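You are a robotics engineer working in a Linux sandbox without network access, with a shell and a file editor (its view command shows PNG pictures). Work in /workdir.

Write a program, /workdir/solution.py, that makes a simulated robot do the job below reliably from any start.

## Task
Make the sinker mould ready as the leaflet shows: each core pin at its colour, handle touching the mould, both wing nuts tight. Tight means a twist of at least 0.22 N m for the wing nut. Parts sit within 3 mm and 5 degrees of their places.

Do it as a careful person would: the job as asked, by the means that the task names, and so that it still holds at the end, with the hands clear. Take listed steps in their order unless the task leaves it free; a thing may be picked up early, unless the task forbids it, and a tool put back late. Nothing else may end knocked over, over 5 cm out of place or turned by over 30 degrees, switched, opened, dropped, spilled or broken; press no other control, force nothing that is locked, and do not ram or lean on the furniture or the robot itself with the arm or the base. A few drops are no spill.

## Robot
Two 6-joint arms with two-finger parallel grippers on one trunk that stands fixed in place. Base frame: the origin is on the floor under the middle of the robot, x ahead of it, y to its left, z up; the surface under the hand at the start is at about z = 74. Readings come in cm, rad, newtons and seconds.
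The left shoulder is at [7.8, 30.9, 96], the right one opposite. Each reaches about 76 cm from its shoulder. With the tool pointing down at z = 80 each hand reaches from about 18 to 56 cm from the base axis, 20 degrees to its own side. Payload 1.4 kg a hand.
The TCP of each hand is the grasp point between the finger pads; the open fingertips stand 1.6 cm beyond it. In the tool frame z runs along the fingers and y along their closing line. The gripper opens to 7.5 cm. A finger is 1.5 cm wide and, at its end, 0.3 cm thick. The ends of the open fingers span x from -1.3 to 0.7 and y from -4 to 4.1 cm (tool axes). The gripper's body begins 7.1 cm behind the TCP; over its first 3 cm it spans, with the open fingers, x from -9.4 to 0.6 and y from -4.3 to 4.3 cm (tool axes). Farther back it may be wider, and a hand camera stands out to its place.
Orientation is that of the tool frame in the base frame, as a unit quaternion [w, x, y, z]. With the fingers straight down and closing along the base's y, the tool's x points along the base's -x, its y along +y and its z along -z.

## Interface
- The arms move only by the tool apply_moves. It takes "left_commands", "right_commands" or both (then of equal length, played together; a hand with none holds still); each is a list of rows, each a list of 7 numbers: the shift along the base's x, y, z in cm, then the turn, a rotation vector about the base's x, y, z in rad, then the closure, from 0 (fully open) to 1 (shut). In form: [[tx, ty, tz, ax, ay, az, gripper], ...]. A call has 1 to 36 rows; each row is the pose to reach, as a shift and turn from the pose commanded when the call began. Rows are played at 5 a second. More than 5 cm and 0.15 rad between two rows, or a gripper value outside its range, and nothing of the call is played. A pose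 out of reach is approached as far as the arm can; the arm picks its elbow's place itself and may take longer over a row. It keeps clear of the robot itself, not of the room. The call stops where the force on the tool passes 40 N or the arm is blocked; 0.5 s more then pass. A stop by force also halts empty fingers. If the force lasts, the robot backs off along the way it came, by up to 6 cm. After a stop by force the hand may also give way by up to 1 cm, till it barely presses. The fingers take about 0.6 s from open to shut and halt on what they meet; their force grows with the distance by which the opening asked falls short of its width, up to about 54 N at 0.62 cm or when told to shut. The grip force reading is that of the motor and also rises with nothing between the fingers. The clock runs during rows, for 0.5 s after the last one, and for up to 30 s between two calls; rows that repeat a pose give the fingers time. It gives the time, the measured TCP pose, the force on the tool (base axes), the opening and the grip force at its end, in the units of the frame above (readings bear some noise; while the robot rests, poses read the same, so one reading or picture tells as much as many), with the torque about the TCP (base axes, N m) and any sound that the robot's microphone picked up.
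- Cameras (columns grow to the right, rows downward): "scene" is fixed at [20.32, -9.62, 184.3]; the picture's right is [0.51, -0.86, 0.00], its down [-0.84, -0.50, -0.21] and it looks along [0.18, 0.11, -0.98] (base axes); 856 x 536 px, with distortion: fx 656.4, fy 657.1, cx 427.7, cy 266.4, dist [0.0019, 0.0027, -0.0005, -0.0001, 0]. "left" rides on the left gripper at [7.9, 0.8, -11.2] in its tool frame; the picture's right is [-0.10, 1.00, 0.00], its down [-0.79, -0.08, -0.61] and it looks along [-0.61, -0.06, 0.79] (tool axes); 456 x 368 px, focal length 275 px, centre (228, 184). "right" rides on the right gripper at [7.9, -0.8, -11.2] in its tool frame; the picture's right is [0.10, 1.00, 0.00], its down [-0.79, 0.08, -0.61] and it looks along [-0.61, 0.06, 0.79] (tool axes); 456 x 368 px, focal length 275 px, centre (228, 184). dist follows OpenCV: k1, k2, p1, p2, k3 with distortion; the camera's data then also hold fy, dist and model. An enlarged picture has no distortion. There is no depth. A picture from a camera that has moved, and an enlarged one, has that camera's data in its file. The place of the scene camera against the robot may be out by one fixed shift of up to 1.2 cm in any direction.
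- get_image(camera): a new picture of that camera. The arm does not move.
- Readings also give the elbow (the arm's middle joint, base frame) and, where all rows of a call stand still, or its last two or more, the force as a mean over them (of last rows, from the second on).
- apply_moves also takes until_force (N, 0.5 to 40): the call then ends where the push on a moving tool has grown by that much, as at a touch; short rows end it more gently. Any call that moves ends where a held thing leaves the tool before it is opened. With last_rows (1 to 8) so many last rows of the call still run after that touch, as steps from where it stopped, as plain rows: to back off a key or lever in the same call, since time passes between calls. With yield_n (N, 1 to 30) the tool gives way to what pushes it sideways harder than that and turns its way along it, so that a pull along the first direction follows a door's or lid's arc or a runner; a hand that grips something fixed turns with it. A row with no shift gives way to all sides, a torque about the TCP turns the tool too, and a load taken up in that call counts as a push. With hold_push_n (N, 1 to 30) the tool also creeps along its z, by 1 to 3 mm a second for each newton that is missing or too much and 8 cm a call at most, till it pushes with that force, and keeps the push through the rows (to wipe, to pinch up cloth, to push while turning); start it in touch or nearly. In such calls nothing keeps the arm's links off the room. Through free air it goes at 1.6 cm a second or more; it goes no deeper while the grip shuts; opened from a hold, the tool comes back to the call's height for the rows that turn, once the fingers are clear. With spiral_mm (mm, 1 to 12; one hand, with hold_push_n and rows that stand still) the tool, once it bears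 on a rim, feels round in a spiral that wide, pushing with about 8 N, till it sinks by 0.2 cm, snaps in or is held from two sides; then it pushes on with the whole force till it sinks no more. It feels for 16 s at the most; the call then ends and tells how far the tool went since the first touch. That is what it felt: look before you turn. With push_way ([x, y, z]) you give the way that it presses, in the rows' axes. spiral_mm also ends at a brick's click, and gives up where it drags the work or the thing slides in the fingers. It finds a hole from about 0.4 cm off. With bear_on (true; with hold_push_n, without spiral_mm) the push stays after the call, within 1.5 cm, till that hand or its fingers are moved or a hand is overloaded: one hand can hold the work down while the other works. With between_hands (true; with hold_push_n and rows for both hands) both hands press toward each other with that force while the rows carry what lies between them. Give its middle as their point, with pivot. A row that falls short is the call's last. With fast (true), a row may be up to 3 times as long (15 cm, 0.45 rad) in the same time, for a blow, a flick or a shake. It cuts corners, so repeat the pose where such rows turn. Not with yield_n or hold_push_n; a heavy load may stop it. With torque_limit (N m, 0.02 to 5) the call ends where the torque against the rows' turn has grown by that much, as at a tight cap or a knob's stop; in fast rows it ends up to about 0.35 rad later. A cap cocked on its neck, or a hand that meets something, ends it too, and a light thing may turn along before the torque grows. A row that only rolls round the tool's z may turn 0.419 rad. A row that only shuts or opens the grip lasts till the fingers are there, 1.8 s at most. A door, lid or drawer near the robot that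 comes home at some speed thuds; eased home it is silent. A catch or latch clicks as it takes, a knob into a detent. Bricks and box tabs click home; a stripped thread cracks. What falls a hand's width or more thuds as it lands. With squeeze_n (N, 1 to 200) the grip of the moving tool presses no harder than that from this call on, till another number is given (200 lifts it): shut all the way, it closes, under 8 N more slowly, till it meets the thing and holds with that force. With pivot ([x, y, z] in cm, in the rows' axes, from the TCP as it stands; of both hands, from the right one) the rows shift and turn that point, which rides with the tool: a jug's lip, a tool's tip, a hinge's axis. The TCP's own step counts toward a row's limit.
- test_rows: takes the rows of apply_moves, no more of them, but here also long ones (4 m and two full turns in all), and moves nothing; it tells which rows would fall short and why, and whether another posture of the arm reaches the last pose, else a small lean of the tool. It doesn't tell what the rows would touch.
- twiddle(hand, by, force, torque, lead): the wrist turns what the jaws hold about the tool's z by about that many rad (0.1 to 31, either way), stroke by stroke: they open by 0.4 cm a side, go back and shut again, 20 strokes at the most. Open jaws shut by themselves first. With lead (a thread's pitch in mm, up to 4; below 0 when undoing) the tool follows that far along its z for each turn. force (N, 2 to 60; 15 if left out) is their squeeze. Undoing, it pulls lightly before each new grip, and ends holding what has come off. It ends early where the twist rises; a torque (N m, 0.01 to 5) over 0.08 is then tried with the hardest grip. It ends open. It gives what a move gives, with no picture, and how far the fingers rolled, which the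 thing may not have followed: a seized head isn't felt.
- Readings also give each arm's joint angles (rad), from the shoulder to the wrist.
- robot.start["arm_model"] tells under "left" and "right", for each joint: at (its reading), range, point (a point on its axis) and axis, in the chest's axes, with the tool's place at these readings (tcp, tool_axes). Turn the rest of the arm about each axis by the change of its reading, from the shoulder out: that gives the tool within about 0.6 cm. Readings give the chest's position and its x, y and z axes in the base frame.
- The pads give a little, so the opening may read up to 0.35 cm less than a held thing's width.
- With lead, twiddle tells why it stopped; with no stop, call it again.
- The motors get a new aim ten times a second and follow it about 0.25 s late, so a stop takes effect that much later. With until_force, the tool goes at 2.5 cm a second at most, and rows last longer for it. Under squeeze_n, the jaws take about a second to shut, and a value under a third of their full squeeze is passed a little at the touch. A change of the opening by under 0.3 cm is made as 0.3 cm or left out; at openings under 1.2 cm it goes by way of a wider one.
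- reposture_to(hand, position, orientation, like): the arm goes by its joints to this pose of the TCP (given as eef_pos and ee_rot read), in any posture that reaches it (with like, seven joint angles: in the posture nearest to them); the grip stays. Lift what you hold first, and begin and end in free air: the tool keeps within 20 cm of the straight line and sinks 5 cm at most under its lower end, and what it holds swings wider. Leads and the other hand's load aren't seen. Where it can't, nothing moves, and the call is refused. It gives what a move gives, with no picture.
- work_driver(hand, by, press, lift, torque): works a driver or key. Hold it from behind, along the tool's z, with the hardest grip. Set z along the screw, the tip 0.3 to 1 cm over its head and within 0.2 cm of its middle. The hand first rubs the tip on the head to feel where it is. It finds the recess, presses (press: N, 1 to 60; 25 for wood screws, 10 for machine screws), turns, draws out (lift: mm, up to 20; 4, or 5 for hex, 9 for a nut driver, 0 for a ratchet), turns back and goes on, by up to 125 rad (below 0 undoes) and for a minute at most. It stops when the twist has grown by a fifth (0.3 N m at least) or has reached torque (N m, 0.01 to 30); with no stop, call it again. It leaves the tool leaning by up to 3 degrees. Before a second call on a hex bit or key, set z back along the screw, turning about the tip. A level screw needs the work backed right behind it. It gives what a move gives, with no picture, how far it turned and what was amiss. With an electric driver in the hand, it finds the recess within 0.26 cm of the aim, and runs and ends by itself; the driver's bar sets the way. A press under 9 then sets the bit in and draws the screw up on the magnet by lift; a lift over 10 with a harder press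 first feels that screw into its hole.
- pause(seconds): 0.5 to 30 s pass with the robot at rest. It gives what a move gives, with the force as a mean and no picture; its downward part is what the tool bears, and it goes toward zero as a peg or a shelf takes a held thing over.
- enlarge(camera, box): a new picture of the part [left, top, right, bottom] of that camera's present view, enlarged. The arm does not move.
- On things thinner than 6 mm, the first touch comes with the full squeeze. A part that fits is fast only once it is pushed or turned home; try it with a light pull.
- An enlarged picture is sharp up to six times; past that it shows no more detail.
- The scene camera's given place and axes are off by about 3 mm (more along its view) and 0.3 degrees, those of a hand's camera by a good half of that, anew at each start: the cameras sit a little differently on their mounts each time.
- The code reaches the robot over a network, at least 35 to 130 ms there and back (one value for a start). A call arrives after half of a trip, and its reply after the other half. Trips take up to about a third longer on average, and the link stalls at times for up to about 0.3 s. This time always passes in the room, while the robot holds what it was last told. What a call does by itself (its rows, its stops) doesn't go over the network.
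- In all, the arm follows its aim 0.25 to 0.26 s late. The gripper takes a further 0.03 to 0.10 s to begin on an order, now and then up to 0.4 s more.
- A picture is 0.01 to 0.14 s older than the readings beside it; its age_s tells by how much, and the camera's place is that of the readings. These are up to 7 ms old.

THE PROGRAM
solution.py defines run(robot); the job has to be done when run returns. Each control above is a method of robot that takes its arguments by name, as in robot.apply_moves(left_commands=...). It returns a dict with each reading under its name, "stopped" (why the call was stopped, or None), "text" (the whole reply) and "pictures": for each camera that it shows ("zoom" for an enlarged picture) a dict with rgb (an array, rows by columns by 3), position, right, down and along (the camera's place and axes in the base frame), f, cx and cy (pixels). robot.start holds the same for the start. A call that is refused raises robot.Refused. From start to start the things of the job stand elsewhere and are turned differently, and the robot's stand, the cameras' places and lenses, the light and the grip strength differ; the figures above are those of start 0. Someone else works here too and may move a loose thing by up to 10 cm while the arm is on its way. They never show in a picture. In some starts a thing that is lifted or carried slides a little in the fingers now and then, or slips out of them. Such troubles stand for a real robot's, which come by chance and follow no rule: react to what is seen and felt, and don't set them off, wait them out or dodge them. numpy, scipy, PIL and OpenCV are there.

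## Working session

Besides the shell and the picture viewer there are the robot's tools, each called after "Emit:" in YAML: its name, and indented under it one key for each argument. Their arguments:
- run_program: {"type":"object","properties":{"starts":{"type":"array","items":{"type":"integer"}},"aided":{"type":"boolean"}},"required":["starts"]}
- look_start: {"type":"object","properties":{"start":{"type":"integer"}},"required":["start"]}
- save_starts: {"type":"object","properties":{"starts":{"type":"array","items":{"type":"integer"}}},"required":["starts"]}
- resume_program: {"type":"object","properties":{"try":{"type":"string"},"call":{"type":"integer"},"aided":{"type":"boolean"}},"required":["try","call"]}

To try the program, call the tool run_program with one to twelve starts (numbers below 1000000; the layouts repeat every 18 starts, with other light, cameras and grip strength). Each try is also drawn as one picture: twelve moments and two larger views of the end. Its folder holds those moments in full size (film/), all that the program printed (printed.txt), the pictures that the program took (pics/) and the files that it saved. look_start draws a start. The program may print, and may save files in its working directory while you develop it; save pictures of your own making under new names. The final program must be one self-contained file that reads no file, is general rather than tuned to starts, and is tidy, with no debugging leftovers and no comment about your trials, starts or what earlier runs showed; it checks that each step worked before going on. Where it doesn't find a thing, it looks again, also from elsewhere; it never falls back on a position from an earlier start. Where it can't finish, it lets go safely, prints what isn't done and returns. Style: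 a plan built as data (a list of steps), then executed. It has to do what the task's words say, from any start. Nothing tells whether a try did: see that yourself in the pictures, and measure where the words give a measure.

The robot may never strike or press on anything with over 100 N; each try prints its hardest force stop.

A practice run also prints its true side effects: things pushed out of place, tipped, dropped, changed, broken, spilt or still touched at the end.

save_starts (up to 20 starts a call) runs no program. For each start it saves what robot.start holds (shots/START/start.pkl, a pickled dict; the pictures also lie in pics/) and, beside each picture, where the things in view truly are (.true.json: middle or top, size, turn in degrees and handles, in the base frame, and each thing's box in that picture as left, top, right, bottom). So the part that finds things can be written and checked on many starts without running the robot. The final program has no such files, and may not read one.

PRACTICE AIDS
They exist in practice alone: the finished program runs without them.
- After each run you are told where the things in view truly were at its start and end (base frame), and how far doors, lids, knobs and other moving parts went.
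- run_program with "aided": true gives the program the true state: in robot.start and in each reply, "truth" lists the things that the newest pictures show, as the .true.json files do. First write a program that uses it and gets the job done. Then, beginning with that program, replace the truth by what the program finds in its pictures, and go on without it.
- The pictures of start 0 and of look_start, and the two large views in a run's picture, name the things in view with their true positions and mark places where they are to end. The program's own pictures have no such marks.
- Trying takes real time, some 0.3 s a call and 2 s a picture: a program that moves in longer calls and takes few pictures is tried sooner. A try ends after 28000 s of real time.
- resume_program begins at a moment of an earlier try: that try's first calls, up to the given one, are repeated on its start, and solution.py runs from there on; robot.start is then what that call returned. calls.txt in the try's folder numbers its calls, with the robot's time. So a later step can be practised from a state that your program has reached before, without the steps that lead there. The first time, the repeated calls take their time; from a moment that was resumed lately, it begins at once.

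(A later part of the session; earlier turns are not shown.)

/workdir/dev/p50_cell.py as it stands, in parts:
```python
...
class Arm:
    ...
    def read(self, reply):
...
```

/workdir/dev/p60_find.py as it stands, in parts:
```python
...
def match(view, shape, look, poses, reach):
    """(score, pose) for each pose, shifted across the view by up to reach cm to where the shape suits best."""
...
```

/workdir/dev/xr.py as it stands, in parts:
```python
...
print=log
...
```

```bash
cd /workdir/dev; cat S; cat L; ./S 029
```

```text
#!/usr/bin/env python
"S run: one line a step, with the troubles"
import sys,glob,re
for d in sorted(glob.glob(f'/workdir/runs/{sys.argv[1]}*')):
    out=[];last=None;cnt={}
    def flush():
        if cnt:out.append('('+','.join(f'{k}{v}' for k,v in cnt.items())+')');cnt.clear()
    for l in open(d+'/log.txt'):
        m=re.match(r'\[(\d+) (\d+)s\] (.*)',l)
        if not m:
            if 'Error' in l:out.append('\n  '+l.strip())
            continue
        n,t,x=m.groups()
        if x.startswith('CHECKPOINT'):
            flush();w=x.split()[2:];out.append(f"{n}:{w[-1] if 'groove' in x else w[0][0]+w[1][0]+('T' if 'tight' in x else '')}")
        elif x.startswith('< '):
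            k=x.split()[1]
            if k in('touched','set_down','press','mend','take_hub','check_fixtures','put_aside'):cnt[k[:5]]=cnt.get(k[:5],0)+1
        elif x.startswith('recognise'):cnt['rec']=cnt.get('rec',0)+1
        elif x.startswith('SURPRISE'):cnt['SURP']=cnt.get('SURP',0)+1
        elif x.startswith('  !'):
            if 'torque' in x:cnt['tq']=cnt.get('tq',0)+1
            else:flush();out.append(f'\n  {n} {x[4:110]}\n  ')
        elif not x.startswith(('  ','>','X ')):flush();out.append(f'\n  {n} {x[:140]}\n  ')
    flush();print('==',d.split('/')[-1],f'{n} calls {t}s\n  '+re.sub(r'\n\s*\n','\n',' '.join(out)).rstrip())
#!/bin/bash
# L run-number [from-call] [to-call] [filter]: condensed log
f=$(ls -d /workdir/runs/$1* | head -1)/log.txt
awk -v a=${2:-0} -v b=${3:-99999} '{if(match($0,/^\[[0-9]+/))n=substr($0,2,RLENGTH-1)+0; if(n>=a&&n<=b)print}' $f | grep -v -E "${4:-  (fix|sight)|> pick}" | cut -c1-${W:-190}
== 029_start1 944 calls 809s
  (rec4) 120:ld 170:rd 223:1 280:2 335:3 397:4 451:5 492:6 553:to (press4,mend3) 693:lw 746:rw 792:ln 844:rn (rec1,set_d1) 
  883 right nut on its stud: neither arm can bring the nut to its place
   887:rn 
  892 right nut on its stud: neither arm can bring the nut to its place
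   (check1) 904:rn 
  906 right nut on its stud: neither arm can bring the nut to its place
   910:rn 
  912 right nut on its stud: neither arm can bring the nut to its place
   (check1) 924:rn 
  926 right nut on its stud: neither arm can bring the nut to its place
   930:rn 
  932 right nut on its stud: neither arm can bring the nut to its place
   936:rn 
  938 right nut on its stud: neither arm can bring the nut to its place
  941 apply_moves right hand out of reach, approached as far as the arm can: row 5 (row 5: joint 4 at its end (1
  944 Not done: right nut on its stud; left nut tight; right nut tight
== 029_start12 4922 calls 3697s
  (rec3) 118:ld 184:rd 240:1 305:2 370:3 415:4 462:5 508:6 548:to (press4,mend4) 726:lw 789:rw 839:ln 917:rn (touch1) 1004:lnT (take_49) 
  1729 reposture_to stops so far: 1, the hardest at 40 N / stopped (left hand): the force on the tool passed its 
  1730 apply_moves left hand out of reach, approached as far as the arm can: row 13 (row 13: joint 4 at its end (
  1734 apply_moves left hand out of reach, approached as far as the arm can: row 1 (row 1: joint 4 at its end (1 
  1738 apply_moves left hand out of reach, approached as far as the arm can: row 1 (row 1: joint 4 at its end (1 
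  1739 apply_moves left hand out of reach, approached as far as the arm can: row 1 (row 1: joint 4 at its end (1 
  1740 apply_moves stops so far: 1, the hardest at 40 N
  1741 apply_moves stops so far: 1, the hardest at 40 N
  1742 apply_moves stops so far: 1, the hardest at 40 N
  1743 apply_moves stops so far: 1, the hardest at 40 N
  1744 apply_moves stops so far: 1, the hardest at 40 N
  1745 apply_moves stops so far: 1, the hardest at 40 N
  1746 apply_moves stops so far: 1, the hardest at 40 N
  1747 apply_moves stops so far: 1, the hardest at 40 N
  1748 apply_moves left hand out of reach, approached as far as the arm can: row 2 (row 2: joint 4 at its end (1 
  1749 apply_moves stops so far: 1, the hardest at 40 N
  1750 apply_moves left hand out of reach, approached as far as the arm can: row 1 (row 1: joint 4 at its end (1 
  1751 reposture_to stops so far: 1, the hardest at 40 N
  1752 apply_moves stops so far: 1, the hardest at 40 N
  1756 apply_moves stops so far: 1, the hardest at 40 N
  1757 apply_moves stops so far: 1, the hardest at 40 N
  1758 apply_moves stops so far: 1, the hardest at 40 N
  1759 apply_moves stops so far: 1, the hardest at 40 N
  1760 apply_moves stops so far: 1, the hardest at 40 N
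   (take_1) 
  1761 apply_moves stops so far: 1, the hardest at 40 N
  1762 apply_moves stops so far: 1, the hardest at 40 N
  1763 apply_moves stops so far: 1, the hardest at 40 N
  1764 apply_moves stops so far: 1, the hardest at 40 N
  1765 reposture_to stops so far: 1, the hardest at 40 N
  1766 apply_moves stops so far: 1, the hardest at 40 N
  1770 apply_moves stops so far: 1, the hardest at 40 N
  1774 apply_moves stops so far: 1, the hardest at 40 N
  1775 apply_moves stops so far: 1, the hardest at 40 N
  1776 apply_moves stops so far: 1, the hardest at 40 N
  1777 apply_moves stops so far: 1, the hardest at 40 N
   (take_1) 
  1778 apply_moves stops so far: 1, the hardest at 40 N
  1779 apply_moves stops so far: 1, the hardest at 40 N
  1780 apply_moves stops so far: 1, the hardest at 40 N
  1781 apply_moves stops so far: 1, the hardest at 40 N
  1782 reposture_to stops so far: 1, the hardest at 40 N
  1783 apply_moves stops so far: 1, the hardest at 40 N
  1787 apply_moves stops so far: 1, the hardest at 40 N
  1791 apply_moves stops so far: 1, the hardest at 40 N
  1792 apply_moves stops so far: 1, the hardest at 40 N
  1793 apply_moves stops so far: 1, the hardest at 40 N
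  1794 apply_moves stops so far: 1, the hardest at 40 N
  1795 apply_moves stops so far: 1, the hardest at 40 N
   (take_1) 
  1796 apply_moves stops so far: 1, the hardest at 40 N
  1797 apply_moves stops so far: 1, the hardest at 40 N
  1798 apply_moves stops so far: 1, the hardest at 40 N
  1799 apply_moves stops so far: 1, the hardest at 40 N
  1800 reposture_to stops so far: 1, the hardest at 40 N
  1801 apply_moves stops so far: 1, the hardest at 40 N
  1805 apply_moves stops so far: 1, the hardest at 40 N
  1809 apply_moves stops so far: 1, the hardest at 40 N
  1810 apply_moves stops so far: 1, the hardest at 40 N
  1811 apply_moves stops so far: 1, the hardest at 40 N
  1812 apply_moves stops so far: 1, the hardest at 40 N
   (take_1) 
  1813 apply_moves stops so far: 1, the hardest at 40 N
  1814 apply_moves stops so far: 1, the hardest at 40 N
  1815 apply_moves stops so far: 1, the hardest at 40 N
  1816 apply_moves stops so far: 1, the hardest at 40 N
  1817 reposture_to stops so far: 1, the hardest at 40 N
  1818 apply_moves stops so far: 1, the hardest at 40 N
  1822 apply_moves stops so far: 1, the hardest at 40 N
  1826 apply_moves stops so far: 1, the hardest at 40 N
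  1827 apply_moves stops so far: 1, the hardest at 40 N
  1828 apply_moves stops so far: 1, the hardest at 40 N
  1829 apply_moves stops so far: 1, the hardest at 40 N
   (take_1) 
  1830 apply_moves stops so far: 1, the hardest at 40 N
  1831 apply_moves stops so far: 1, the hardest at 40 N
  1832 apply_moves stops so far: 1, the hardest at 40 N
  1833 apply_moves stops so far: 1, the hardest at 40 N
  1834 reposture_to stops so far: 1, the hardest at 40 N
  1835 apply_moves stops so far: 1, the hardest at 40 N
  1839 apply_moves stops so far: 1, the hardest at 40 N
  1843 apply_moves stops so far: 1, the hardest at 40 N
  1844 apply_moves stops so far: 1, the hardest at 40 N
  1845 apply_moves stops so far: 1, the hardest at 40 N
  1846 apply_moves stops so far: 1, the hardest at 40 N
   (take_1) 
  1847 apply_moves stops so far: 1, the hardest at 40 N
  1848 apply_moves stops so far: 1, the hardest at 40 N
  1849 apply_moves stops so far: 1, the hardest at 40 N
  1850 apply_moves stops so far: 1, the hardest at 40 N
  1851 reposture_to stops so far: 1, the hardest at 40 N
  1852 apply_moves stops so far: 1, the hardest at 40 N
  1856 apply_moves stops so far: 1, the hardest at 40 N
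  1860 apply_moves stops so far: 1, the hardest at 40 N
  1861 apply_moves stops so far: 1, the hardest at 40 N
  1862 apply_moves stops so far: 1, the hardest at 40 N
   (take_1) 
  1863 apply_moves stops so far: 1, the hardest at 40 N
  1864 apply_moves stops so far: 1, the hardest at 40 N
  1865 apply_moves stops so far: 1, the hardest at 40 N
  1866 apply_moves stops so far: 1, the hardest at 40 N
  1867 reposture_to stops so far: 1, the hardest at 40 N
  1867 left nut tight: the nut does not get tight
  1868 apply_moves stops so far: 1, the hardest at 40 N
  1869 apply_moves stops so far: 1, the hardest at 40 N
  1870 apply_moves stops so far: 1, the hardest at 40 N
  1871 reposture_to stops so far: 1, the hardest at 40 N
   1871:lnT 
  1874 apply_moves stops so far: 1, the hardest at 40 N
  1877 apply_moves stops so far: 1, the hardest at 40 N
  1880 apply_moves stops so far: 1, the hardest at 40 N
  1885 apply_moves stops so far: 1, the hardest at 40 N
  1889 apply_moves stops so far: 1, the hardest at 40 N
  1890 apply_moves stops so far: 1, the hardest at 40 N
  1891 apply_moves stops so far: 1, the hardest at 40 N
   (take_1) 
  1892 apply_moves stops so far: 1, the hardest at 40 N
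  1893 apply_moves stops so far: 1, the hardest at 40 N
  1894 apply_moves stops so far: 1, the hardest at 40 N
  1895 apply_moves stops so far: 1, the hardest at 40 N
  1896 reposture_to stops so far: 1, the hardest at 40 N
  1897 apply_moves stops so far: 1, the hardest at 40 N
  1901 apply_moves stops so far: 1, the hardest at 40 N
  1905 apply_moves stops so far: 1, the hardest at 40 N
  1906 apply_moves stops so far: 1, the hardest at 40 N
  1907 apply_moves stops so far: 1, the hardest at 40 N
   (take_1) 
  1908 apply_moves stops so far: 1, the hardest at 40 N
  1909 apply_moves stops so far: 1, the hardest at 40 N
  1910 apply_moves stops so far: 1, the hardest at 40 N
  1911 apply_moves stops so far: 1, the hardest at 40 N
  1912 reposture_to stops so far: 1, the hardest at 40 N
  1913 apply_moves stops so far: 1, the hardest at 40 N
  1917 apply_moves stops so far: 1, the hardest at 40 N
  1921 apply_moves stops so far: 1, the hardest at 40 N
  1922 apply_moves stops so far: 1, the hardest at 40 N
  1923 apply_moves stops so far: 1, the hardest at 40 N
   (take_1) 
  1924 apply_moves stops so far: 1, the hardest at 40 N
  1925 apply_moves stops so far: 1, the hardest at 40 N
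  1926 apply_moves stops so far: 1, the hardest at 40 N
  1927 apply_moves stops so far: 1, the hardest at 40 N
  1928 reposture_to stops so far: 1, the hardest at 40 N
  1929 apply_moves stops so far: 1, the hardest at 40 N
  1933 apply_moves stops so far: 1, the hardest at 40 N
  1937 apply_moves stops so far: 1, the hardest at 40 N
  1938 apply_moves stops so far: 1, the hardest at 40 N
  1939 apply_moves stops so far: 1, the hardest at 40 N
   (take_1) 
  1940 apply_moves stops so far: 1, the hardest at 40 N
  1941 apply_moves stops so far: 1, the hardest at 40 N
  1942 apply_moves stops so far: 1, the hardest at 40 N
  1943 apply_moves stops so far: 1, the hardest at 40 N
  1944 reposture_to stops so far: 1, the hardest at 40 N
  1945 apply_moves stops so far: 1, the hardest at 40 N
  1949 apply_moves stops so far: 1, the hardest at 40 N
  1953 apply_moves stops so far: 1, the hardest at 40 N
  1954 apply_moves stops so far: 1, the hardest at 40 N
  1955 apply_moves stops so far: 1, the hardest at 40 N
   (take_1) 
  1956 apply_moves stops so far: 1, the hardest at 40 N
  1957 apply_moves stops so far: 1, the hardest at 40 N
  1958 apply_moves stops so far: 1, the hardest at 40 N
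  1959 apply_moves stops so far: 1, the hardest at 40 N
  1960 reposture_to stops so far: 1, the hardest at 40 N
  1961 apply_moves stops so far: 1, the hardest at 40 N
  1965 apply_moves stops so far: 1, the hardest at 40 N
  1969 apply_moves stops so far: 1, the hardest at 40 N
  1970 apply_moves stops so far: 1, the hardest at 40 N
   (take_1) 
  1971 apply_moves stops so far: 1, the hardest at 40 N
  1972 apply_moves stops so far: 1, the hardest at 40 N
  1973 apply_moves stops so far: 1, the hardest at 40 N
  1974 apply_moves stops so far: 1, the hardest at 40 N
  1975 reposture_to stops so far: 1, the hardest at 40 N
  1976 apply_moves stops so far: 1, the hardest at 40 N
  1980 apply_moves stops so far: 1, the hardest at 40 N
  1984 apply_moves stops so far: 1, the hardest at 40 N
  1985 apply_moves stops so far: 1, the hardest at 40 N
  1986 apply_moves stops so far: 1, the hardest at 40 N
  1987 apply_moves stops so far: 1, the hardest at 40 N
  1988 apply_moves stops so far: 1, the hardest at 40 N
   (take_1) 
  1989 apply_moves stops so far: 1, the hardest at 40 N
  1990 apply_moves stops so far: 1, the hardest at 40 N
  1991 apply_moves stops so far: 1, the hardest at 40 N
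  1992 apply_moves stops so far: 1, the hardest at 40 N
  1993 reposture_to stops so far: 1, the hardest at 40 N
  1994 apply_moves stops so far: 1, the hardest at 40 N
  1998 apply_moves stops so far: 1, the hardest at 40 N
  2002 apply_moves stops so far: 1, the hardest at 40 N
  2003 apply_moves stops so far: 1, the hardest at 40 N
  2004 apply_moves stops so far: 1, the hardest at 40 N
   (take_1) 
  2005 apply_moves stops so far: 1, the hardest at 40 N
  2006 apply_moves stops so far: 1, the hardest at 40 N
  2007 apply_moves stops so far: 1, the hardest at 40 N
  2008 apply_moves stops so far: 1, the hardest at 40 N
  2009 reposture_to stops so far: 1, the hardest at 40 N
  2010 apply_moves stops so far: 1, the hardest at 40 N
  2014 apply_moves stops so far: 1, the hardest at 40 N
  2018 apply_moves stops so far: 1, the hardest at 40 N
  2019 apply_moves stops so far: 1, the hardest at 40 N
  2020 apply_moves stops so far: 1, the hardest at 40 N
   (take_1) 
  2021 apply_moves stops so far: 1, the hardest at 40 N
  2022 apply_moves stops so far: 1, the hardest at 40 N
  2023 apply_moves stops so far: 1, the hardest at 40 N
  2024 apply_moves stops so far: 1, the hardest at 40 N
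  2025 reposture_to stops so far: 1, the hardest at 40 N
  2026 apply_moves stops so far: 1, the hardest at 40 N
  2030 apply_moves stops so far: 1, the hardest at 40 N
  2034 apply_moves stops so far: 1, the hardest at 40 N
  2035 apply_moves stops so far: 1, the hardest at 40 N
  2036 apply_moves stops so far: 1, the hardest at 40 N
  2037 apply_moves stops so far: 1, the hardest at 40 N
   (take_1) 
  2038 apply_moves stops so far: 1, the hardest at 40 N
  2039 apply_moves stops so far: 1, the hardest at 40 N
  2040 apply_moves stops so far: 1, the hardest at 40 N
  2041 apply_moves stops so far: 1, the hardest at 40 N
  2042 reposture_to stops so far: 1, the hardest at 40 N
  2043 apply_moves stops so far: 1, the hardest at 40 N
  2047 apply_moves stops so far: 1, the hardest at 40 N
  2051 apply_moves stops so far: 1, the hardest at 40 N
  2052 apply_moves stops so far: 1, the hardest at 40 N
  2053 apply_moves stops so far: 1, the hardest at 40 N
< truncated lines 276-7094 >
... arm can: row 1 (row 1: the arm would meet th
  988 apply_moves right hand out of reach, approached as far as the arm can: row 1 (row 1: the arm would meet th
  990 apply_moves right hand out of reach, approached as far as the arm can: row 1 (row 1: the arm would meet th
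  992 apply_moves right hand out of reach, approached as far as the arm can: row 1 (row 1: the arm would meet th
  994 apply_moves right hand out of reach, approached as far as the arm can: row 1 (row 1: the arm would meet th
  996 apply_moves right hand out of reach, approached as far as the arm can: row 1 (row 1: the arm would meet th
  997 right nut on its stud: the robot refused a move: row 3 steps farther than a row can; nothing moved
  998 apply_moves right hand out of reach, approached as far as the arm can: row 1 (row 1: the arm would meet th
   1001:rn 
  1007 right nut on its stud: the robot refused a move: row 1 steps farther than a row can; nothing moved
  1007 right nut on its stud: the robot refused a move: row 1 steps farther than a row can; nothing moved
   1007:rn 
  1009 right nut on its stud: the robot refused a move: row 1 steps farther than a row can; nothing moved
   1009:rn 
  1011 right nut on its stud: the robot refused a move: row 1 steps farther than a row can; nothing moved
  1012 Not done: right nut on its stud; left nut tight; right nut tight
== 029_start17 1005 calls 924s
  (rec3) 106:ld (touch2) 248:rd 
  258 right dowel in its hole: there is no room for the fingers at the dowel
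   262:rd 310:1 371:2 412:3 457:4 504:5 578:6 623:to (press2,mend1) 725:lw 783:rw 840:ln (set_d1,mend3,rec1) 
  938 left nut on its stud: not as it should be: left nut on its stud
   942:ln 
  944 left nut on its stud: neither arm can bring the nut to its place
   (check1) 955:ln 
  961 left nut on its stud: neither arm can bring the nut to its place
   965:ln 
  967 left nut on its stud: neither arm can bring the nut to its place
  970 apply_moves left hand out of reach, approached as far as the arm can: row 5 (row 5: joint 4 at its end (1 
   (check1) 978:ln 
  984 left nut on its stud: neither arm can bring the nut to its place
   988:ln 
  990 left nut on its stud: neither arm can bring the nut to its place
  993 apply_moves left hand out of reach, approached as far as the arm can: row 5 (row 5: joint 4 at its end (1 
   994:ln 
  999 left nut on its stud: neither arm can bring the nut to its place
  1005 Not done: left nut on its stud; right nut on its stud; left nut tight; right nut tight
== 029_start8 1773 calls 1335s
  (rec3) 114:ld 161:rd 226:1 280:2 321:3 375:4 433:5 494:6 557:to (set_d1) 
  623 top on the mould: the mould is not where it was
   (set_d1,put_a1,rec1) 639:to 
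  690 top on the mould: the mould is not where it was
   (set_d1,put_a1,rec1,check1) 714:to 
  767 top on the mould: the mould is not where it was
   (set_d1,put_a1,rec1) 784:to (touch1) 
  851 top on the mould: the mould is not where it was
   (set_d1,put_a1,rec1,check1) 876:to (touch1) 
  939 top on the mould: the mould is not where it was
   (set_d1,put_a1,rec1) 956:to (press1) 1057:lw 1108:rw 1170:ln (set_d1) 1258:rn (set_d1) 
  1330 apply_moves stopped in row 10 (left hand): the held thing left the tool; the commanded pose is now the mea
  1330 right nut on its stud: stopped in row 10 (left hand): the held thing left the tool; the commanded pose is now the measured one
  1333 apply_moves stops so far: 1, the hardest at 55 N / stopped in row 20 (left hand): the force on the tool pa
  1334 apply_moves stops so far: 1, the hardest at 55 N
  1335 apply_moves stops so far: 1, the hardest at 55 N
  1336 apply_moves stops so far: 1, the hardest at 55 N
  1337 reposture_to stops so far: 1, the hardest at 55 N
  1338 apply_moves stops so far: 1, the hardest at 55 N
  1341 apply_moves stops so far: 1, the hardest at 55 N
   (rec1) 
  1344 apply_moves stops so far: 1, the hardest at 55 N
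   (SURP1) 
  1346 apply_moves stops so far: 1, the hardest at 55 N
  1348 apply_moves stops so far: 1, the hardest at 55 N
  1351 apply_moves stops so far: 1, the hardest at 55 N
   (rec1) 
  1354 apply_moves stops so far: 1, the hardest at 55 N
  1357 apply_moves stops so far: 1, the hardest at 55 N
   (rec1) 
  1360 apply_moves stops so far: 1, the hardest at 55 N
  1363 apply_moves stops so far: 1, the hardest at 55 N
   (rec1) 
  1366 apply_moves stops so far: 1, the hardest at 55 N
  1369 apply_moves stops so far: 1, the hardest at 55 N
   (rec1) 
  1372 apply_moves stops so far: 1, the hardest at 55 N
  1374 apply_moves stops so far: 1, the hardest at 55 N
  1376 apply_moves stops so far: 1, the hardest at 55 N
  1378 apply_moves stops so far: 1, the hardest at 55 N
  1380 apply_moves stops so far: 1, the hardest at 55 N
  1383 apply_moves stops so far: 1, the hardest at 55 N
   (rec1) 
  1386 apply_moves stops so far: 1, the hardest at 55 N
  1389 apply_moves stops so far: 1, the hardest at 55 N
   (rec1) 
  1392 apply_moves stops so far: 1, the hardest at 55 N
  1395 apply_moves stops so far: 1, the hardest at 55 N
   (rec1) 
  1398 apply_moves stops so far: 1, the hardest at 55 N
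  1401 apply_moves stops so far: 1, the hardest at 55 N
   (rec1) 
  1404 apply_moves stops so far: 1, the hardest at 55 N
  1405 apply_moves stops so far: 1, the hardest at 55 N
  1407 apply_moves stops so far: 1, the hardest at 55 N
  1409 apply_moves stops so far: 1, the hardest at 55 N
  1411 apply_moves stops so far: 1, the hardest at 55 N
  1413 apply_moves stops so far: 1, the hardest at 55 N
  1414 apply_moves stops so far: 1, the hardest at 55 N
  1417 apply_moves stops so far: 1, the hardest at 55 N
   (rec1) 
  1420 apply_moves stops so far: 1, the hardest at 55 N
  1423 apply_moves stops so far: 1, the hardest at 55 N
   (rec1) 
  1426 apply_moves stops so far: 1, the hardest at 55 N
  1429 apply_moves stops so far: 1, the hardest at 55 N
   (rec1) 
  1432 apply_moves stops so far: 1, the hardest at 55 N
  1435 apply_moves stops so far: 1, the hardest at 55 N
   (rec1) 
  1438 apply_moves stops so far: 1, the hardest at 55 N
  1440 apply_moves stops so far: 1, the hardest at 55 N
  1442 apply_moves stops so far: 1, the hardest at 55 N
  1444 apply_moves stops so far: 1, the hardest at 55 N
  1446 apply_moves stops so far: 1, the hardest at 55 N
  1448 apply_moves stops so far: 1, the hardest at 55 N
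  1451 apply_moves stops so far: 1, the hardest at 55 N
   (rec1) 
  1454 apply_moves stops so far: 1, the hardest at 55 N
  1457 apply_moves stops so far: 1, the hardest at 55 N
   (rec1) 
  1460 apply_moves stops so far: 1, the hardest at 55 N
  1463 apply_moves stops so far: 1, the hardest at 55 N
   (rec1) 
  1466 apply_moves stops so far: 1, the hardest at 55 N
  1469 apply_moves stops so far: 1, the hardest at 55 N
   (rec1) 
  1472 apply_moves stops so far: 1, the hardest at 55 N
  1473 apply_moves stops so far: 1, the hardest at 55 N
  1475 apply_moves stops so far: 1, the hardest at 55 N
  1477 apply_moves stops so far: 1, the hardest at 55 N
  1479 apply_moves stops so far: 1, the hardest at 55 N
  1481 apply_moves stops so far: 1, the hardest at 55 N
  1483 apply_moves stops so far: 1, the hardest at 55 N
  1484 apply_moves stops so far: 1, the hardest at 55 N
  1487 apply_moves stops so far: 1, the hardest at 55 N
   (rec1) 
  1490 apply_moves stops so far: 1, the hardest at 55 N
  1493 apply_moves stops so far: 1, the hardest at 55 N
   (rec1) 
  1496 apply_moves stops so far: 1, the hardest at 55 N
  1499 apply_moves stops so far: 1, the hardest at 55 N
   (rec1) 
  1502 apply_moves stops so far: 1, the hardest at 55 N
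  1505 apply_moves stops so far: 1, the hardest at 55 N
   (rec1) 1507:rn 
  1510 apply_moves stops so far: 1, the hardest at 55 N
  1513 apply_moves stops so far: 1, the hardest at 55 N
  1516 apply_moves stops so far: 1, the hardest at 55 N
   (mend3) 
  1519 apply_moves stops so far: 1, the hardest at 55 N
  1522 apply_moves stops so far: 1, the hardest at 55 N
   (rec1) 
  1525 apply_moves stops so far: 1, the hardest at 55 N
  1527 apply_moves stops so far: 1, the hardest at 55 N
  1529 apply_moves stops so far: 1, the hardest at 55 N
  1530 apply_moves stops so far: 1, the hardest at 55 N
  1532 apply_moves stops so far: 1, the hardest at 55 N
  1534 apply_moves stops so far: 1, the hardest at 55 N
  1536 apply_moves stops so far: 1, the hardest at 55 N
  1538 apply_moves stops so far: 1, the hardest at 55 N
  1539 apply_moves stops so far: 1, the hardest at 55 N
  1542 apply_moves stops so far: 1, the hardest at 55 N
   (rec1) 
  1545 apply_moves stops so far: 1, the hardest at 55 N
  1548 apply_moves stops so far: 1, the hardest at 55 N
   (rec1) 
  1551 apply_moves stops so far: 1, the hardest at 55 N
  1554 apply_moves stops so far: 1, the hardest at 55 N
   (rec1) 
  1557 apply_moves stops so far: 1, the hardest at 55 N
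  1560 apply_moves stops so far: 1, the hardest at 55 N
   (rec1) 
  1563 apply_moves stops so far: 1, the hardest at 55 N
  1565 apply_moves stops so far: 1, the hardest at 55 N
  1567 apply_moves stops so far: 1, the hardest at 55 N
  1569 apply_moves stops so far: 1, the hardest at 55 N
  1571 apply_moves stops so far: 1, the hardest at 55 N
  1574 apply_moves stops so far: 1, the hardest at 55 N
   (rec1) 
  1577 apply_moves stops so far: 1, the hardest at 55 N
  1580 apply_moves stops so far: 1, the hardest at 55 N
   (rec1) 
  1583 apply_moves stops so far: 1, the hardest at 55 N
  1586 apply_moves stops so far: 1, the hardest at 55 N
   (rec1) 
  1589 apply_moves stops so far: 1, the hardest at 55 N
  1592 apply_moves stops so far: 1, the hardest at 55 N
   (rec1) 
  1595 apply_moves stops so far: 1, the hardest at 55 N
  1596 apply_moves stops so far: 1, the hardest at 55 N
  1598 apply_moves stops so far: 1, the hardest at 55 N
  1600 apply_moves stops so far: 1, the hardest at 55 N
  1602 apply_moves stops so far: 1, the hardest at 55 N
  1604 apply_moves stops so far: 1, the hardest at 55 N
  1606 apply_moves stops so far: 1, the hardest at 55 N
  1607 apply_moves stops so far: 1, the hardest at 55 N
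  1610 apply_moves stops so far: 1, the hardest at 55 N
   (rec1) 
  1613 apply_moves stops so far: 1, the hardest at 55 N
  1616 apply_moves stops so far: 1, the hardest at 55 N
   (rec1) 
  1619 apply_moves stops so far: 1, the hardest at 55 N
  1622 apply_moves stops so far: 1, the hardest at 55 N
   (rec1) 
  1625 apply_moves stops so far: 1, the hardest at 55 N
  1628 apply_moves stops so far: 1, the hardest at 55 N
   (rec1) 
  1631 apply_moves stops so far: 1, the hardest at 55 N
  1633 apply_moves stops so far: 1, the hardest at 55 N
  1635 apply_moves stops so far: 1, the hardest at 55 N
  1637 apply_moves stops so far: 1, the hardest at 55 N
  1639 apply_moves stops so far: 1, the hardest at 55 N
  1641 apply_moves stops so far: 1, the hardest at 55 N
  1644 apply_moves stops so far: 1, the hardest at 55 N
   (rec1) 
  1647 apply_moves stops so far: 1, the hardest at 55 N
  1650 apply_moves stops so far: 1, the hardest at 55 N
   (rec1) 
  1653 apply_moves stops so far: 1, the hardest at 55 N
  1656 apply_moves stops so far: 1, the hardest at 55 N
   (rec1) 
  1659 apply_moves stops so far: 1, the hardest at 55 N
  1662 apply_moves stops so far: 1, the hardest at 55 N
   (rec1) 
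  1664 right nut on its stud: not as it should be: right washer on its stud
  1665 apply_moves stops so far: 1, the hardest at 55 N
  1666 apply_moves stops so far: 1, the hardest at 55 N
  1667 apply_moves stops so far: 1, the hardest at 55 N
  1668 reposture_to stops so far: 1, the hardest at 55 N
   1668:rw 
  1670 apply_moves stops so far: 1, the hardest at 55 N
  1672 apply_moves stops so far: 1, the hardest at 55 N
  1674 apply_moves stops so far: 1, the hardest at 55 N
   (mend3) 
  1676 apply_moves stops so far: 1, the hardest at 55 N
  1678 apply_moves stops so far: 1, the hardest at 55 N
   (rec1) 
  1680 apply_moves stops so far: 1, the hardest at 55 N
  1682 apply_moves stops so far: 1, the hardest at 55 N
  1684 apply_moves stops so far: 1, the hardest at 55 N
  1686 apply_moves stops so far: 1, the hardest at 55 N
   (rec1) 
  1688 apply_moves stops so far: 1, the hardest at 55 N
  1690 apply_moves stops so far: 1, the hardest at 55 N
   (rec1) 
  1692 apply_moves stops so far: 1, the hardest at 55 N
  1694 apply_moves stops so far: 1, the hardest at 55 N
  1696 apply_moves stops so far: 1, the hardest at 55 N
  1698 apply_moves stops so far: 1, the hardest at 55 N
  1700 apply_moves stops so far: 1, the hardest at 55 N
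  1702 apply_moves stops so far: 1, the hardest at 55 N
   (rec1) 
  1703 right washer on its stud: not as it should be: top on the mould
  1704 apply_moves stops so far: 1, the hardest at 55 N
  1705 apply_moves stops so far: 1, the hardest at 55 N
  1706 apply_moves stops so far: 1, the hardest at 55 N
  1707 reposture_to stops so far: 1, the hardest at 55 N
   1707:to 
  1708 apply_moves stops so far: 1, the hardest at 55 N
  1711 apply_moves stops so far: 1, the hardest at 55 N
  1714 apply_moves stops so far: 1, the hardest at 55 N
   (rec1) 
  1717 apply_moves stops so far: 1, the hardest at 55 N
  1719 apply_moves stops so far: 1, the hardest at 55 N
  1721 apply_moves stops so far: 1, the hardest at 55 N
  1724 apply_moves stops so far: 1, the hardest at 55 N
   (rec1) 
  1726 top on the mould: the nut is not where it was
  1727 apply_moves stops so far: 1, the hardest at 55 N
  1728 apply_moves stops so far: 1, the hardest at 55 N
  1729 apply_moves stops so far: 1, the hardest at 55 N
  1730 reposture_to stops so far: 1, the hardest at 55 N
   1730:to 
  1731 apply_moves stops so far: 1, the hardest at 55 N
  1734 apply_moves stops so far: 1, the hardest at 55 N
  1737 apply_moves stops so far: 1, the hardest at 55 N
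   (rec1) 
  1740 apply_moves stops so far: 1, the hardest at 55 N
  1742 apply_moves stops so far: 1, the hardest at 55 N
  1744 apply_moves stops so far: 1, the hardest at 55 N
  1747 apply_moves stops so far: 1, the hardest at 55 N
   (rec1) 
  1750 apply_moves stops so far: 1, the hardest at 55 N
  1753 apply_moves stops so far: 1, the hardest at 55 N
   (rec1) 
  1756 apply_moves stops so far: 1, the hardest at 55 N
  1759 apply_moves stops so far: 1, the hardest at 55 N
   (rec1) 
  1762 apply_moves stops so far: 1, the hardest at 55 N
  1765 apply_moves stops so far: 1, the hardest at 55 N
   (rec1) 
  1767 top on the mould: the washer is not where it was
  1768 apply_moves stops so far: 1, the hardest at 55 N
  1769 apply_moves stops so far: 1, the hardest at 55 N
  1770 apply_moves stops so far: 1, the hardest at 55 N
  1771 reposture_to stops so far: 1, the hardest at 55 N
  1772 apply_moves stops so far: 1, the hardest at 55 N
  1773 apply_moves stops so far: 1, the hardest at 55 N
  1773 Not done: top on the mould; left washer on its stud; right washer on its stud; left nut on its stud; right nut on its stud; left nut tight;
```

```bash
cd /workdir/dev; cat p90_hands.py p92_nuts.py
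```

```text
# ---------------------------------------------------------------- picking up and putting down

SLIP = spread_of((0.3, 0.03, 0.3), (1.5, 9, 3))


class Hands(Bench):
    """Moves parts about."""

    def __init__(self, robot):
        super().__init__(robot)
        self.span, self.wobble = 0.0, None

    def free_spots(self, part):
        """Up to three places on the table with room for the part and the fingers: in the middle and to each side."""
        grid = np.array([(x, y, TABLE) for x in range(28, 44, 2) for y in range(-36, 37, 3)], float)
        room = min(part.shape.radius + 3.5, 9)
        for shape, T in self.obstacles(part):
            grid = grid[shape.distances(T, grid + 0.5 * EZ, room) >= room]
        return [min(grid, key=lambda spot: norm(spot[:2] - (32, y))) for y in (0, 18, -18) if len(grid)]

    def plan_route(self, name, seats):
        """The loose part of this name that is easiest to bring to one of the seats, and its route."""
        arms, best = list(self.arms.values()), (None, None)
        for stops in (0, 1, 2):
            for part in self.loose(name) if best[1] is None or (stops == 1 and best[1].cost > STOP + 2) else []:
                bound = best[1].cost if best[1] else math.inf
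                route = best_route(arms, part.kind, part.T, seats, self.free_spots(part), self.obstacles(part), stops, bound)
                best = (part, route) if route else best
        if best[1] is None:
            raise Trouble('neither arm can bring the %s to its place' % name)
        return best

    def fetch(self, name, seats):
        """Takes up a part of this name so that it can be brought to one of the seats, and gives that move.

        On the way the part may be put on the table, to be stood up or left to the other arm."""
        for _ in range(4):
            if not self.loose(name):
                self.hunt(name, self.last_seen, 1)
            if not self.loose(name):
                raise Trouble('a %s could not be found' % name)
            part, route = self.plan_route(name, seats)
            self.pick(part, route.move)
            if route.stop is None:
                return route.move
            self.set_down(route.move.arm, route.move.goal, route.move.release, route.stop)
        raise Trouble('the %s does not lie as it should' % name)

    def grasp(self, part, move):
        """Shuts the fingers on the part as the move says."""
        arm, held = move.arm, inv(move.pick) @ part.T
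        out = way_out(move.pick)
        clear = (apply(part.T, part.shape.points) @ out).max() - (apply(move.pick, arm.gripper()[0].points) @ out).min() + 0.4
        arm.closure = 1 - move.opening / JAWS
        self.travel(arm, shifted(move.pick, max(HOVER, clear + 1) * out))
        for height in (clear, 0.25, 0):
            self.look(arm)
            if not self.observe(arm, part, 0.9 if height == clear else 0.3):
                self.refind(part)
                raise Trouble('the %s is not where it was' % part.name)
            target = part.T @ inv(held)
            if clearance(target, move.opening, self.obstacles(part)) < -0.25:
                raise Trouble('there is no room for the fingers at the %s' % part.name)
            if height:
                arm.line_to(shifted(target, height * out), 0.8)
            if height != 0.25:
                arm.settle(shifted(target, height * out), (0, 0, 1), 0.1, 0.3 if height else 0.1, 2.5)
        arm.grip(0)
        if not -0.45 < arm.width - move.width < 0.25:
            width = arm.width
            self.let_go(arm, move.opening)
            part.spread = part.spread + spread_of(0.3, 10)
            raise Trouble('the fingers closed to %.1f cm on the %s' % (width, part.name))
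        self.holding, self.held, self.span = part, self.gripped(inv(arm.tool()) @ part.T, held), move.width
        self.wobble = spread_of((0.08, 0.03, 0.08), (1, 3, 2))

    def pick(self, part, move):
        arm = move.arm
        self.grasp(part, move)
        arm.payload = part.kind.mass
        arm.line_to(shifted(arm.tool(), HOVER * EZ), 0.7, free=False)
        self.look(arm)
        self.check_hold(arm)

    @staticmethod
    def gripped(before, planned):
        """Where the closing fingers bring a part: it keeps its place along their faces."""
        miss = gap(before, planned)
        return nudge(planned, miss * (1, 0, 1, 0, 1, 0))

    def check_hold(self, arm):
        """Measures how the part sits in the hand."""
        part, tool = self.holding, arm.tool()
        part.put(part.anchor, tool @ self.held, part.spread)
        if arm.width < 0.4 * self.span:
            raise Trouble('the %s has left the fingers' % part.name)
        view, others = self.close_up(arm, part)[0].moved(arm.eye()), [(shape, inv(tool) @ T) for shape, T in self.in_view(arm, part)]
        firm = sight(view, others, part.shape, self.held, self.wobble + spread_of(0.01, 0.2))
        slid = sight(view, others, part.shape, self.held, self.wobble + SLIP, 0.8)
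        seen = slid if slid.quality > firm.quality + 0.08 else firm
        if seen.quality < 0.25:
            raise Trouble('the %s has shifted in the fingers' % part.name)
        sightline = unit(apply(self.held, part.shape.solids[0].middle) - arm.eye()[:3, 3])
        if seen is firm and part.shape.radius < 3:  # The size of a small part tells its distance worse than the grasp did.
            seen = seen._replace(T=shifted(seen.T, sightline * (sightline @ gap(self.held, seen.T)[:3])))
        self.held, self.wobble = seen.T, seen.spread

    def let_go(self, arm, opening):
        """Opens the fingers and draws them off."""
        if self.holding:
            T = arm.tool() @ self.held
            self.holding.put(self.nearest_fixture(T[:3, 3]), T, spread_of(0.25, 6))
        self.holding, arm.payload = None, 0.0
        arm.aim_here()
        arm.grip(opening)
        arm.line_to(shifted(arm.tool(), HOVER * way_out(arm.tool())), 0.8, free=False)
        arm.resync()

    def set_down(self, arm, goal, opening, stop):
        """Puts the part on the table at a goal frame, and sees whether it comes to lie at the stop."""
        part = self.holding
        self.travel(arm, shifted(goal @ inv(self.held), 2 * EZ))
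        self.look(arm)
        self.check_hold(arm)
        target = shifted(goal @ inv(self.held), 0.2 * EZ)
        arm.line_to(shifted(target, 0.2 * EZ), 0.5)
        arm.settle(target, self.held[:3, 3], 0.4, 0.15, 2)
        arm.feel(1.5)
        stop = shifted(stop, ((arm.tool() @ self.held)[:3, 3] - goal[:3, 3]) * (1, 1, 0))
        self.let_go(arm, opening + 0.8)
        part.put(part.anchor, stop, spread_of((0.5, 0.5, 0.1), (3, 3, 12)))
        self.look(arm)
        if not self.observe(arm, part, 1.2):
            self.refind(part)

    def put_aside(self, arm):
        """Gets rid of the part in the hand, on a free piece of the table."""
        part, kind = self.holding, self.holding.kind
        for rest in kind.rests:
            for spot in sorted(self.free_spots(part), key=lambda spot: norm(spot - shoulder(arm.hand))):
                goals = set_downs(kind, rest, spot, arm.tool() @ self.held, self.held)
                _, goal, opening = placings(arm, self.held, goals, self.span, self.obstacles())
                if goal is not None:
                    return self.set_down(arm, goal, opening, at_rest(kind, rest, goal, spot))
        goal = standing(part.shape, DOWN @ self.held[:3, :3], self.free_spots(part)[0])
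        self.set_down(arm, goal, self.span + 1.4, goal)

    def free_hand(self, arm, patience):
        """Empties the hand: on the table while there is patience, else where it is."""
        if self.holding and arm.width > 0.4 * self.span and patience:
            arm.line_to(shifted(arm.tool(), HOVER * EZ), 0.5, free=False)
            arm.resync()
            self.put_aside(arm)
        else:
            self.let_go(arm, max(arm.width + 1.4 * (arm.closure == 1), (1 - arm.closure) * JAWS))

    def recover(self):
        """Brings the hand clear and empty after trouble, and finds the part that it held."""
        part = self.holding
        for patience in (2, 1, 0) if self.active else ():
            with contextlib.suppress(Trouble):
                self.free_hand(self.active, patience)
                break
        if part in self.parts:
            with contextlib.suppress(Trouble):
                self.refind(part)

    # Work at the mould. Frames and points are in the mould's frame here.

    def placed(self, arm):
        """The held part's frame."""
        return inv(self.mould.T) @ arm.tool() @ self.held

    def watch(self, arm, point):
        """Measures the mould round one of its points, and the part in the hand. Tells whether the mould showed."""
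        seen = self.look(arm, (apply(self.mould.T, point), 9))
        self.check_hold(arm)
        return self.mould in seen

    def align(self, arm, goal, point, height, across, turn):
        """Brings the part so high over its goal that lowering the shoulder will land it there.

        point is the point at which that counts most; across (cm) and turn (degrees) are the tolerances."""
        pulses = blind = 0
        for _ in range(5):
            blind = 0 if self.watch(arm, point) else blind + 1
            if blind > 2:
                raise Trouble('the mould is not where it was')
            tip = apply(self.held @ inv(goal), point)
            way = arm.descent(tip)
            target = shifted(self.mould.T @ goal @ inv(self.held), way * height / way[2])
            miss = gap(target, arm.tool())
            if norm(miss[:3]) > 1.1 or miss[2] > 0.5 * height or pulses == 8:
                arm.line_to(shifted(target, 0.4 * EZ), 0.6, free=miss[2] < 0)
            pulses = arm.settle(target, tip, across, 0.16, turn, way)
            if norm(miss[:3]) < 0.4 and not pulses:
                return

    def touched(self, arm, point, sunk):
        """The part has come down on a surface that it seems to be so far under: it must be nearer to the camera."""
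        sightline = unit(apply(inv(arm.tool()) @ self.mould.T, point) - arm.eye()[:3, 3])
        rise = -(arm.tool()[:3, :3] @ sightline)[2]
        self.held = shifted(self.held, sightline * float(np.clip(-sunk * rise / (rise ** 2 + 0.01), -0.5, 0.5)))

    def engage(self, arm, entry, point, depth, approach):
        """Lowers the part from its entry pose into a hole or over a stud, by depth or more."""
        for attempt in range(10):
            aside = 0.07 * (attempt > 2) * vec(math.cos(2.4 * attempt), math.sin(2.4 * attempt), 0)
            self.align(arm, shifted(entry, aside), point + aside, *approach)
            arm.feel(2)
            for _ in range(4):
                before = self.placed(arm)[2, 3]
                if before > entry[2, 3] - depth:
                    arm.feel(2, 2.5)
                if before - self.placed(arm)[2, 3] < 0.1:
                    break
            self.watch(arm, point)
            sunk = entry[2, 3] - self.placed(arm)[2, 3]
            if sunk > depth - 0.15:
                return
            self.touched(arm, point, sunk)
        raise Trouble('the %s would not go on' % self.holding.name)

    def sink(self, arm, goal):
        """Lowers a part that is on its studs, till it is at its goal or goes no farther."""
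        for _ in range(8):
            left = self.placed(arm)[2, 3] - goal[2, 3]
            if left < 0.15:
                return
            arm.line_to(self.mould.T @ shifted(goal, max(0.0, left - 0.7) * EZ) @ inv(self.held), 0.2, free=False)
            if self.placed(arm)[2, 3] - goal[2, 3] > left - 0.15:
                arm.feel(3, 2)
                if self.placed(arm)[2, 3] - goal[2, 3] > left - 0.15:
                    return

    def press(self, point, force):
        """Presses down on a point of the top with the shut fingertips; at the front also rearward, off the pins' handles."""
        at = apply(self.mould.T, point)
        options = [(arm, tool_for(at, spin[:3, 1], rad(lean), 0)) for arm in self.arms.values() for spin in SPINS for lean in range(0, 47, 9)]
        cost, arm, T = min(((strain(arm, T) + (arm is not self.active) + abs(inverse(arm.hand, T)[0][5]), arm, T) for arm, T in options
                            if clearance(shifted(T, 0.6 * EZ), 0, self.obstacles()) > 0.3), key=lambda option: option[0])
        if cost == math.inf:
            raise Trouble('neither arm can press there')
        arm.closure = 1.0
        self.travel(arm, shifted(T, 2.5 * EZ))
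        self.look(arm)
        arm.line_to(shifted(T, apply(self.mould.T, point) - at + 0.5 * EZ), 0.5)
        arm.feel(force / 3)
        arm.push(self.mould.T[:3, :3] @ vec(0, max(0.0, -3.5 * point[1]), -force))
        arm.aim_here()
        arm.line_to(shifted(arm.tool(), HOVER * EZ), 0.8, free=False)
        arm.resync()
        return arm
# ---------------------------------------------------------------- screwing the wing nuts

NOTCH, PITCH = rad(6), 0.125
TWIST = 0.45


def hub_grip(at, heading, lean):
    """The tool frame that holds an upright nut by its hub."""
    return tool_for(at + 0.7 * EZ, rot(EZ * heading)[:, 1], lean, 0.42)


class Wrench:
    """The strokes that an arm can make round a stud. A heading is counted in notches."""

    def __init__(self, arm, at, things):
        self.arm, self.sweeps = arm, {}
        for lean in np.radians([0, 8, 15, 22, 28, 34, 40, 46]):
            grips = [hub_grip(at, k * NOTCH, lean) for k in range(60)]
            free = [strain(arm, T) < math.inf and clearance(T, 2.0, things) > 0.05 for T in grips]
            self.sweeps[lean] = [next(n for n in range(61) if n == 60 or not free[k - n]) - 1 for k in range(60)]

    def strokes(self, wings):
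        """(notches to turn, heading against the wings, lean) of the strokes that can begin with the wings at a heading."""
        return [(sweeps[(wings + off) % 60], off, lean) for lean, sweeps in self.sweeps.items()
                for off in (*range(-3, 4), *range(27, 34))]

    def best(self, wings, enough=32):
        """The stroke that goes far enough with the least lean and the squarest grip."""
        return max(self.strokes(wings), key=lambda s: min(s[0], enough) - 4 * abs(s[2] - rad(15)) - 0.3 * abs(wrap(s[1], 30)))

    def worth(self):
        """The mean number of notches to a stroke, or 0 where the wings can get out of reach."""
        turns = [self.best(wings)[0] for wings in range(30)]
        return float(np.mean(turns)) * (min(turns) > 0)


class Fitter(Hands):
    """Screws nuts down."""

    def read_nut(self, arm, nut):
        """Measures the height and the heading of a nut on its stud. Tells whether it is there."""
        view, others = self.close_up(arm, nut)
        spread = spread_of((0.02, 0.02, 0.12), (0.7, 0.7, 8)) + self.mould.doubt(arm, nut.middle())
        seen = sight(view, others, NUT, nut.T, spread, 0.3)
        if seen.quality < 0.8:
            tries = [sight(view, others, NUT, nut.T @ spin, spread + spread_of((0, 0, 0.25), 0), 0.4) for spin in SPINS[:12]]
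            seen = max(tries, key=lambda s: s.quality * s.count)
        if seen.quality < 0.55:
            return False
        nut.put(self.mould, flat(*nut.T[:2, 3], (seen.T[2, 3] + nut.T[2, 3]) / 2, yaw_of(seen.T)), seen.spread)
        return True

    def take_hub(self, wrench, nut, enough):
        """Grips the nut's hub, and gives the angle through which it can be turned from there."""
        arm, lift = wrench.arm, 0.0
        for _ in range(6):
            wings = round(yaw_of(nut.T) / NOTCH)
            notches, off, lean = wrench.best(wings, enough)
            arm.closure = 1 - 4.4 / JAWS
            self.travel(arm, shifted(hub_grip(nut.T[:3, 3], (wings + off) * NOTCH, lean), 2.2 * EZ))
            self.look(arm, (nut.middle(), 9))
            if not self.read_nut(arm, nut):
                raise Trouble('the nut is not on its stud')
            if abs(wrap(yaw_of(nut.T) - (wings + off) * NOTCH, math.pi)) > 3.9 * NOTCH:
                continue
            target = hub_grip(nut.T[:3, 3] + lift * EZ, (wings + off) * NOTCH, lean)
            arm.line_to(shifted(target, 0.1 * EZ), 0.6)
            arm.settle(target, (0, 0, 1), 0.16, 0.14, 3)
            arm.grip(0)
            if 1.3 < arm.width < 1.85:
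                return notches * NOTCH
            lift += 0.15 if arm.width > 1.5 else -0.15
            self.let_go(arm, 4.4)
        raise Trouble('the nut could not be gripped')

    def turn_nut(self, arm, nut, angle, pace):
        """Turns the gripped nut on by an angle. Tells whether the twist rose to its limit before that."""
        start, axis, n = arm.tool(), frame(nut.T[:3, 3]), int(angle / pace) + 1
        turns = [flat(0, 0, -PITCH * a / (2 * math.pi), -a) for a in np.linspace(0, angle, n + 1)[1:]]
        try:
            arm.follow([arm.joints_for(axis @ turn @ inv(axis) @ start) for turn in turns], free=False, torque_limit=TWIST)
            limited = False
        except Stopped as stop:
            if 'torque' not in str(stop):
                raise
            limited = True
        done = max(0.0, angle + wrap(yaw_of(start @ inv(arm.tool())) - angle) - limited * rad(25))
        nut.put(self.mould, nut.T @ flat(0, 0, -PITCH * done / (2 * math.pi), -done), nut.spread)
        return limited

    def screw_down(self, nut, seat):
        """Turns a nut that is on its stud, stroke by stroke, till it is on its seat and twice stands up to the full twist."""
        wrench = max((Wrench(arm, seat[:3, 3], self.obstacles(nut)) for arm in self.arms.values()), key=Wrench.worth)
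        if not wrench.worth():
            raise Trouble('neither arm can reach round the nut')
        arm, limited, total = wrench.arm, 0, 0.0
        while total < 2 * math.pi * 1.5 / PITCH:
            angle = self.take_hub(wrench, nut, 12 if limited else 32)
            height, wings = nut.T[2, 3] - seat[2, 3], yaw_of(nut.T)
            limited = limited + 1 if self.turn_nut(arm, nut, angle, 0.12 if height > 0.1 else 0.07) else 0
            self.let_go(arm, 4.4)
            total += max(angle, 1.0)
            if limited > 1:
                self.look(arm, (nut.middle(), 9))
                if self.read_nut(arm, nut) and abs(wrap(wings - yaw_of(nut.T), math.pi)) < rad(12):
                    if height > 0.25:
                        raise Trouble('the nut is stuck above its seat')
                    return
        raise Trouble('the nut does not get tight')
```

```bash
cd /workdir/dev; python - <<'E'
s=open('S').read()
s=s.replace("""        n,t,x=m.groups()
""","""        n,t,x=m.groups()
        x=re.sub(r'stops so far: \\d+, the hardest at \\d+ N( / )?','',x)
        if re.match(r'  ! \\w+ *$',x):continue
        if 'out of reach' in x:cnt['oor']=cnt.get('oor',0)+1;continue
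""")
s=s.replace("print('==',d.split('/')[-1],f'{n} calls {t}s\\n  '+re.sub(r'\\n\\s*\\n','\\n',' '.join(out)).rstrip())","print('==',d.split('/')[-1],f'{n} calls {t}s\\n  '+re.sub(r'\\n\\s*\\n','\\n',' '.join(out)).rstrip()[:2200])")
open('S','w').write(s)
s=open('L').read()
s=s.replace('| grep -v -E','| grep -v -E "stops so far: [0-9]+, the hardest at [0-9]+ N *$" | grep -v -E').replace('| cut -c1-${W:-190}','| cut -c1-${W:-190} | head -${N:-70}')
open('L','w').write(s)
E
grep -n "stops so far" common.py | head; grep -n "'  !'\|  !" common.py; ./S 029_start12; ./S 029_start15;  ./S 029_start16
```

```text
== 029_start12 4922 calls 3697s
  (rec3) 118:ld 184:rd 240:1 305:2 370:3 415:4 462:5 508:6 548:to (press4,mend4) 726:lw 789:rw 839:ln 917:rn (touch1) 1004:lnT (take_49) 
  1729 reposture_to stopped (left hand): the force on the tool passed its limit at 40 N (the readings are from af
   (oor6,take_7) 
  1867 left nut tight: the nut does not get tight
   1871:lnT (take_76) 
  3131 left nut tight: the nut does not get tight
   (check1) 3142:lnT (take_68,tq5) 
  4221 left nut tight: the nut does not get tight
   4225:lnT (take_15,tq8) 4456:rnT (take_27,oor1,tq2) 
  4922 The mould is ready.
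== 029_start15 7516 calls 5531s
  (rec3) 106:ld 168:rd 225:1 277:2 325:3 378:4 436:5 506:6 571:to (press3,mend2) 712:lw 760:rw 
  802 apply_moves stopped in row 1 (right hand): the force on the tool passed its limit at 40 N (the readings ar
  802 right washer on its stud: stopped in row 1 (right hand): the force on the tool passed its limit at 40 N (the readings are from after the sto
  803 apply_moves stopped in row 5 (right hand): the force on the tool passed its limit at 40 N (the readings ar
   (set_d1,put_a1,rec1) 822:rw 
  856 apply_moves stopped in row 3 (right hand): the force on the tool passed its limit at 40 N (the readings ar
  856 right washer on its stud: stopped in row 3 (right hand): the force on the tool passed its limit at 40 N (the readings are from after the sto
   (set_d1,put_a1,rec1,check1) 884:rw 
  916 apply_moves stopped in row 2 (right hand): the force on the tool passed its limit at 40 N (the readings ar
  916 right washer on its stud: stopped in row 2 (right hand): the force on the tool passed its limit at 40 N (the readings are from after the sto
   (set_d1,put_a1,rec1) 939:rw 
  962 apply_moves stopped in row 6 (right hand): the force on the tool passed its limit at 40 N (the readings ar
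  962 right washer on its stud: stopped in row 6 (right hand): the force on the tool passed its limit at 40 N (the readings are from after the sto
   (set_d1,put_a1,rec1,check1) 992:rw 
  1039 apply_moves stopped in row 1 (right hand): the force on the tool passed its limit at 40 N (the readings ar
  1039 right washer on its stud: stopped in row 1 (right hand): the force on the tool passed its limit at 40 N (the readings are from after the sto
   (set_d1,put_a1,rec1) 1059:rw 
  1118 apply_moves stopped in row 2 (right hand): the force on the tool passed its limit at 40 N (the readings ar
  1118 right washer on its stud: stopped in row 2 (right hand): the force on the tool passed its limit at 40 N (the readings are from after the sto
  1119 apply_moves stopped in row 4 (right hand): the force on the tool passed its limit at 40 N (the readings ar
   (set_d1,put_a1,rec1) 1139:rw 1188:ln (touch1) 1276:rn 1325:lnT (take_49) 
  1990 apply_moves stopped in row 3 (left hand): the force on t
== 029_start16 1012 calls 677s
  (rec3) 114:ld (rec1) 
  131 left dowel in its hole: the dowel is not where it was
   135:ld (rec1) 
  151 left dowel in its hole: the dowel is not where it was
   (check1) 162:ld 214:rd 275:1 340:2 379:3 428:4 478:5 549:6 621:to (press1) 706:lw 750:rw 795:ln 863:rn (set_d1,oor5) 
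  932 right nut on its stud: the fingers closed to 0.0 cm on the nut
   (oor1) 936:rn 
  944 right nut on its stud: there is no room for the fingers at the nut
   (oor20) 
  997 right nut on its stud: the robot refused a move: row 3 steps farther than a row can; nothing moved
   (oor1) 1001:rn 
  1007 right nut on its stud: the robot refused a move: row 1 steps farther than a row can; nothing moved
  1007 right nut on its stud: the robot refused a move: row 1 steps farther than a row can; nothing moved
   1007:rn 
  1009 right nut on its stud: the robot refused a move: row 1 steps farther than a row can; nothing moved
   1009:rn 
  1011 right nut on its stud: the robot refused a move: row 1 steps farther than a row can; nothing moved
  1012 Not done: right nut on its stud; left nut tight; right nut tight
```

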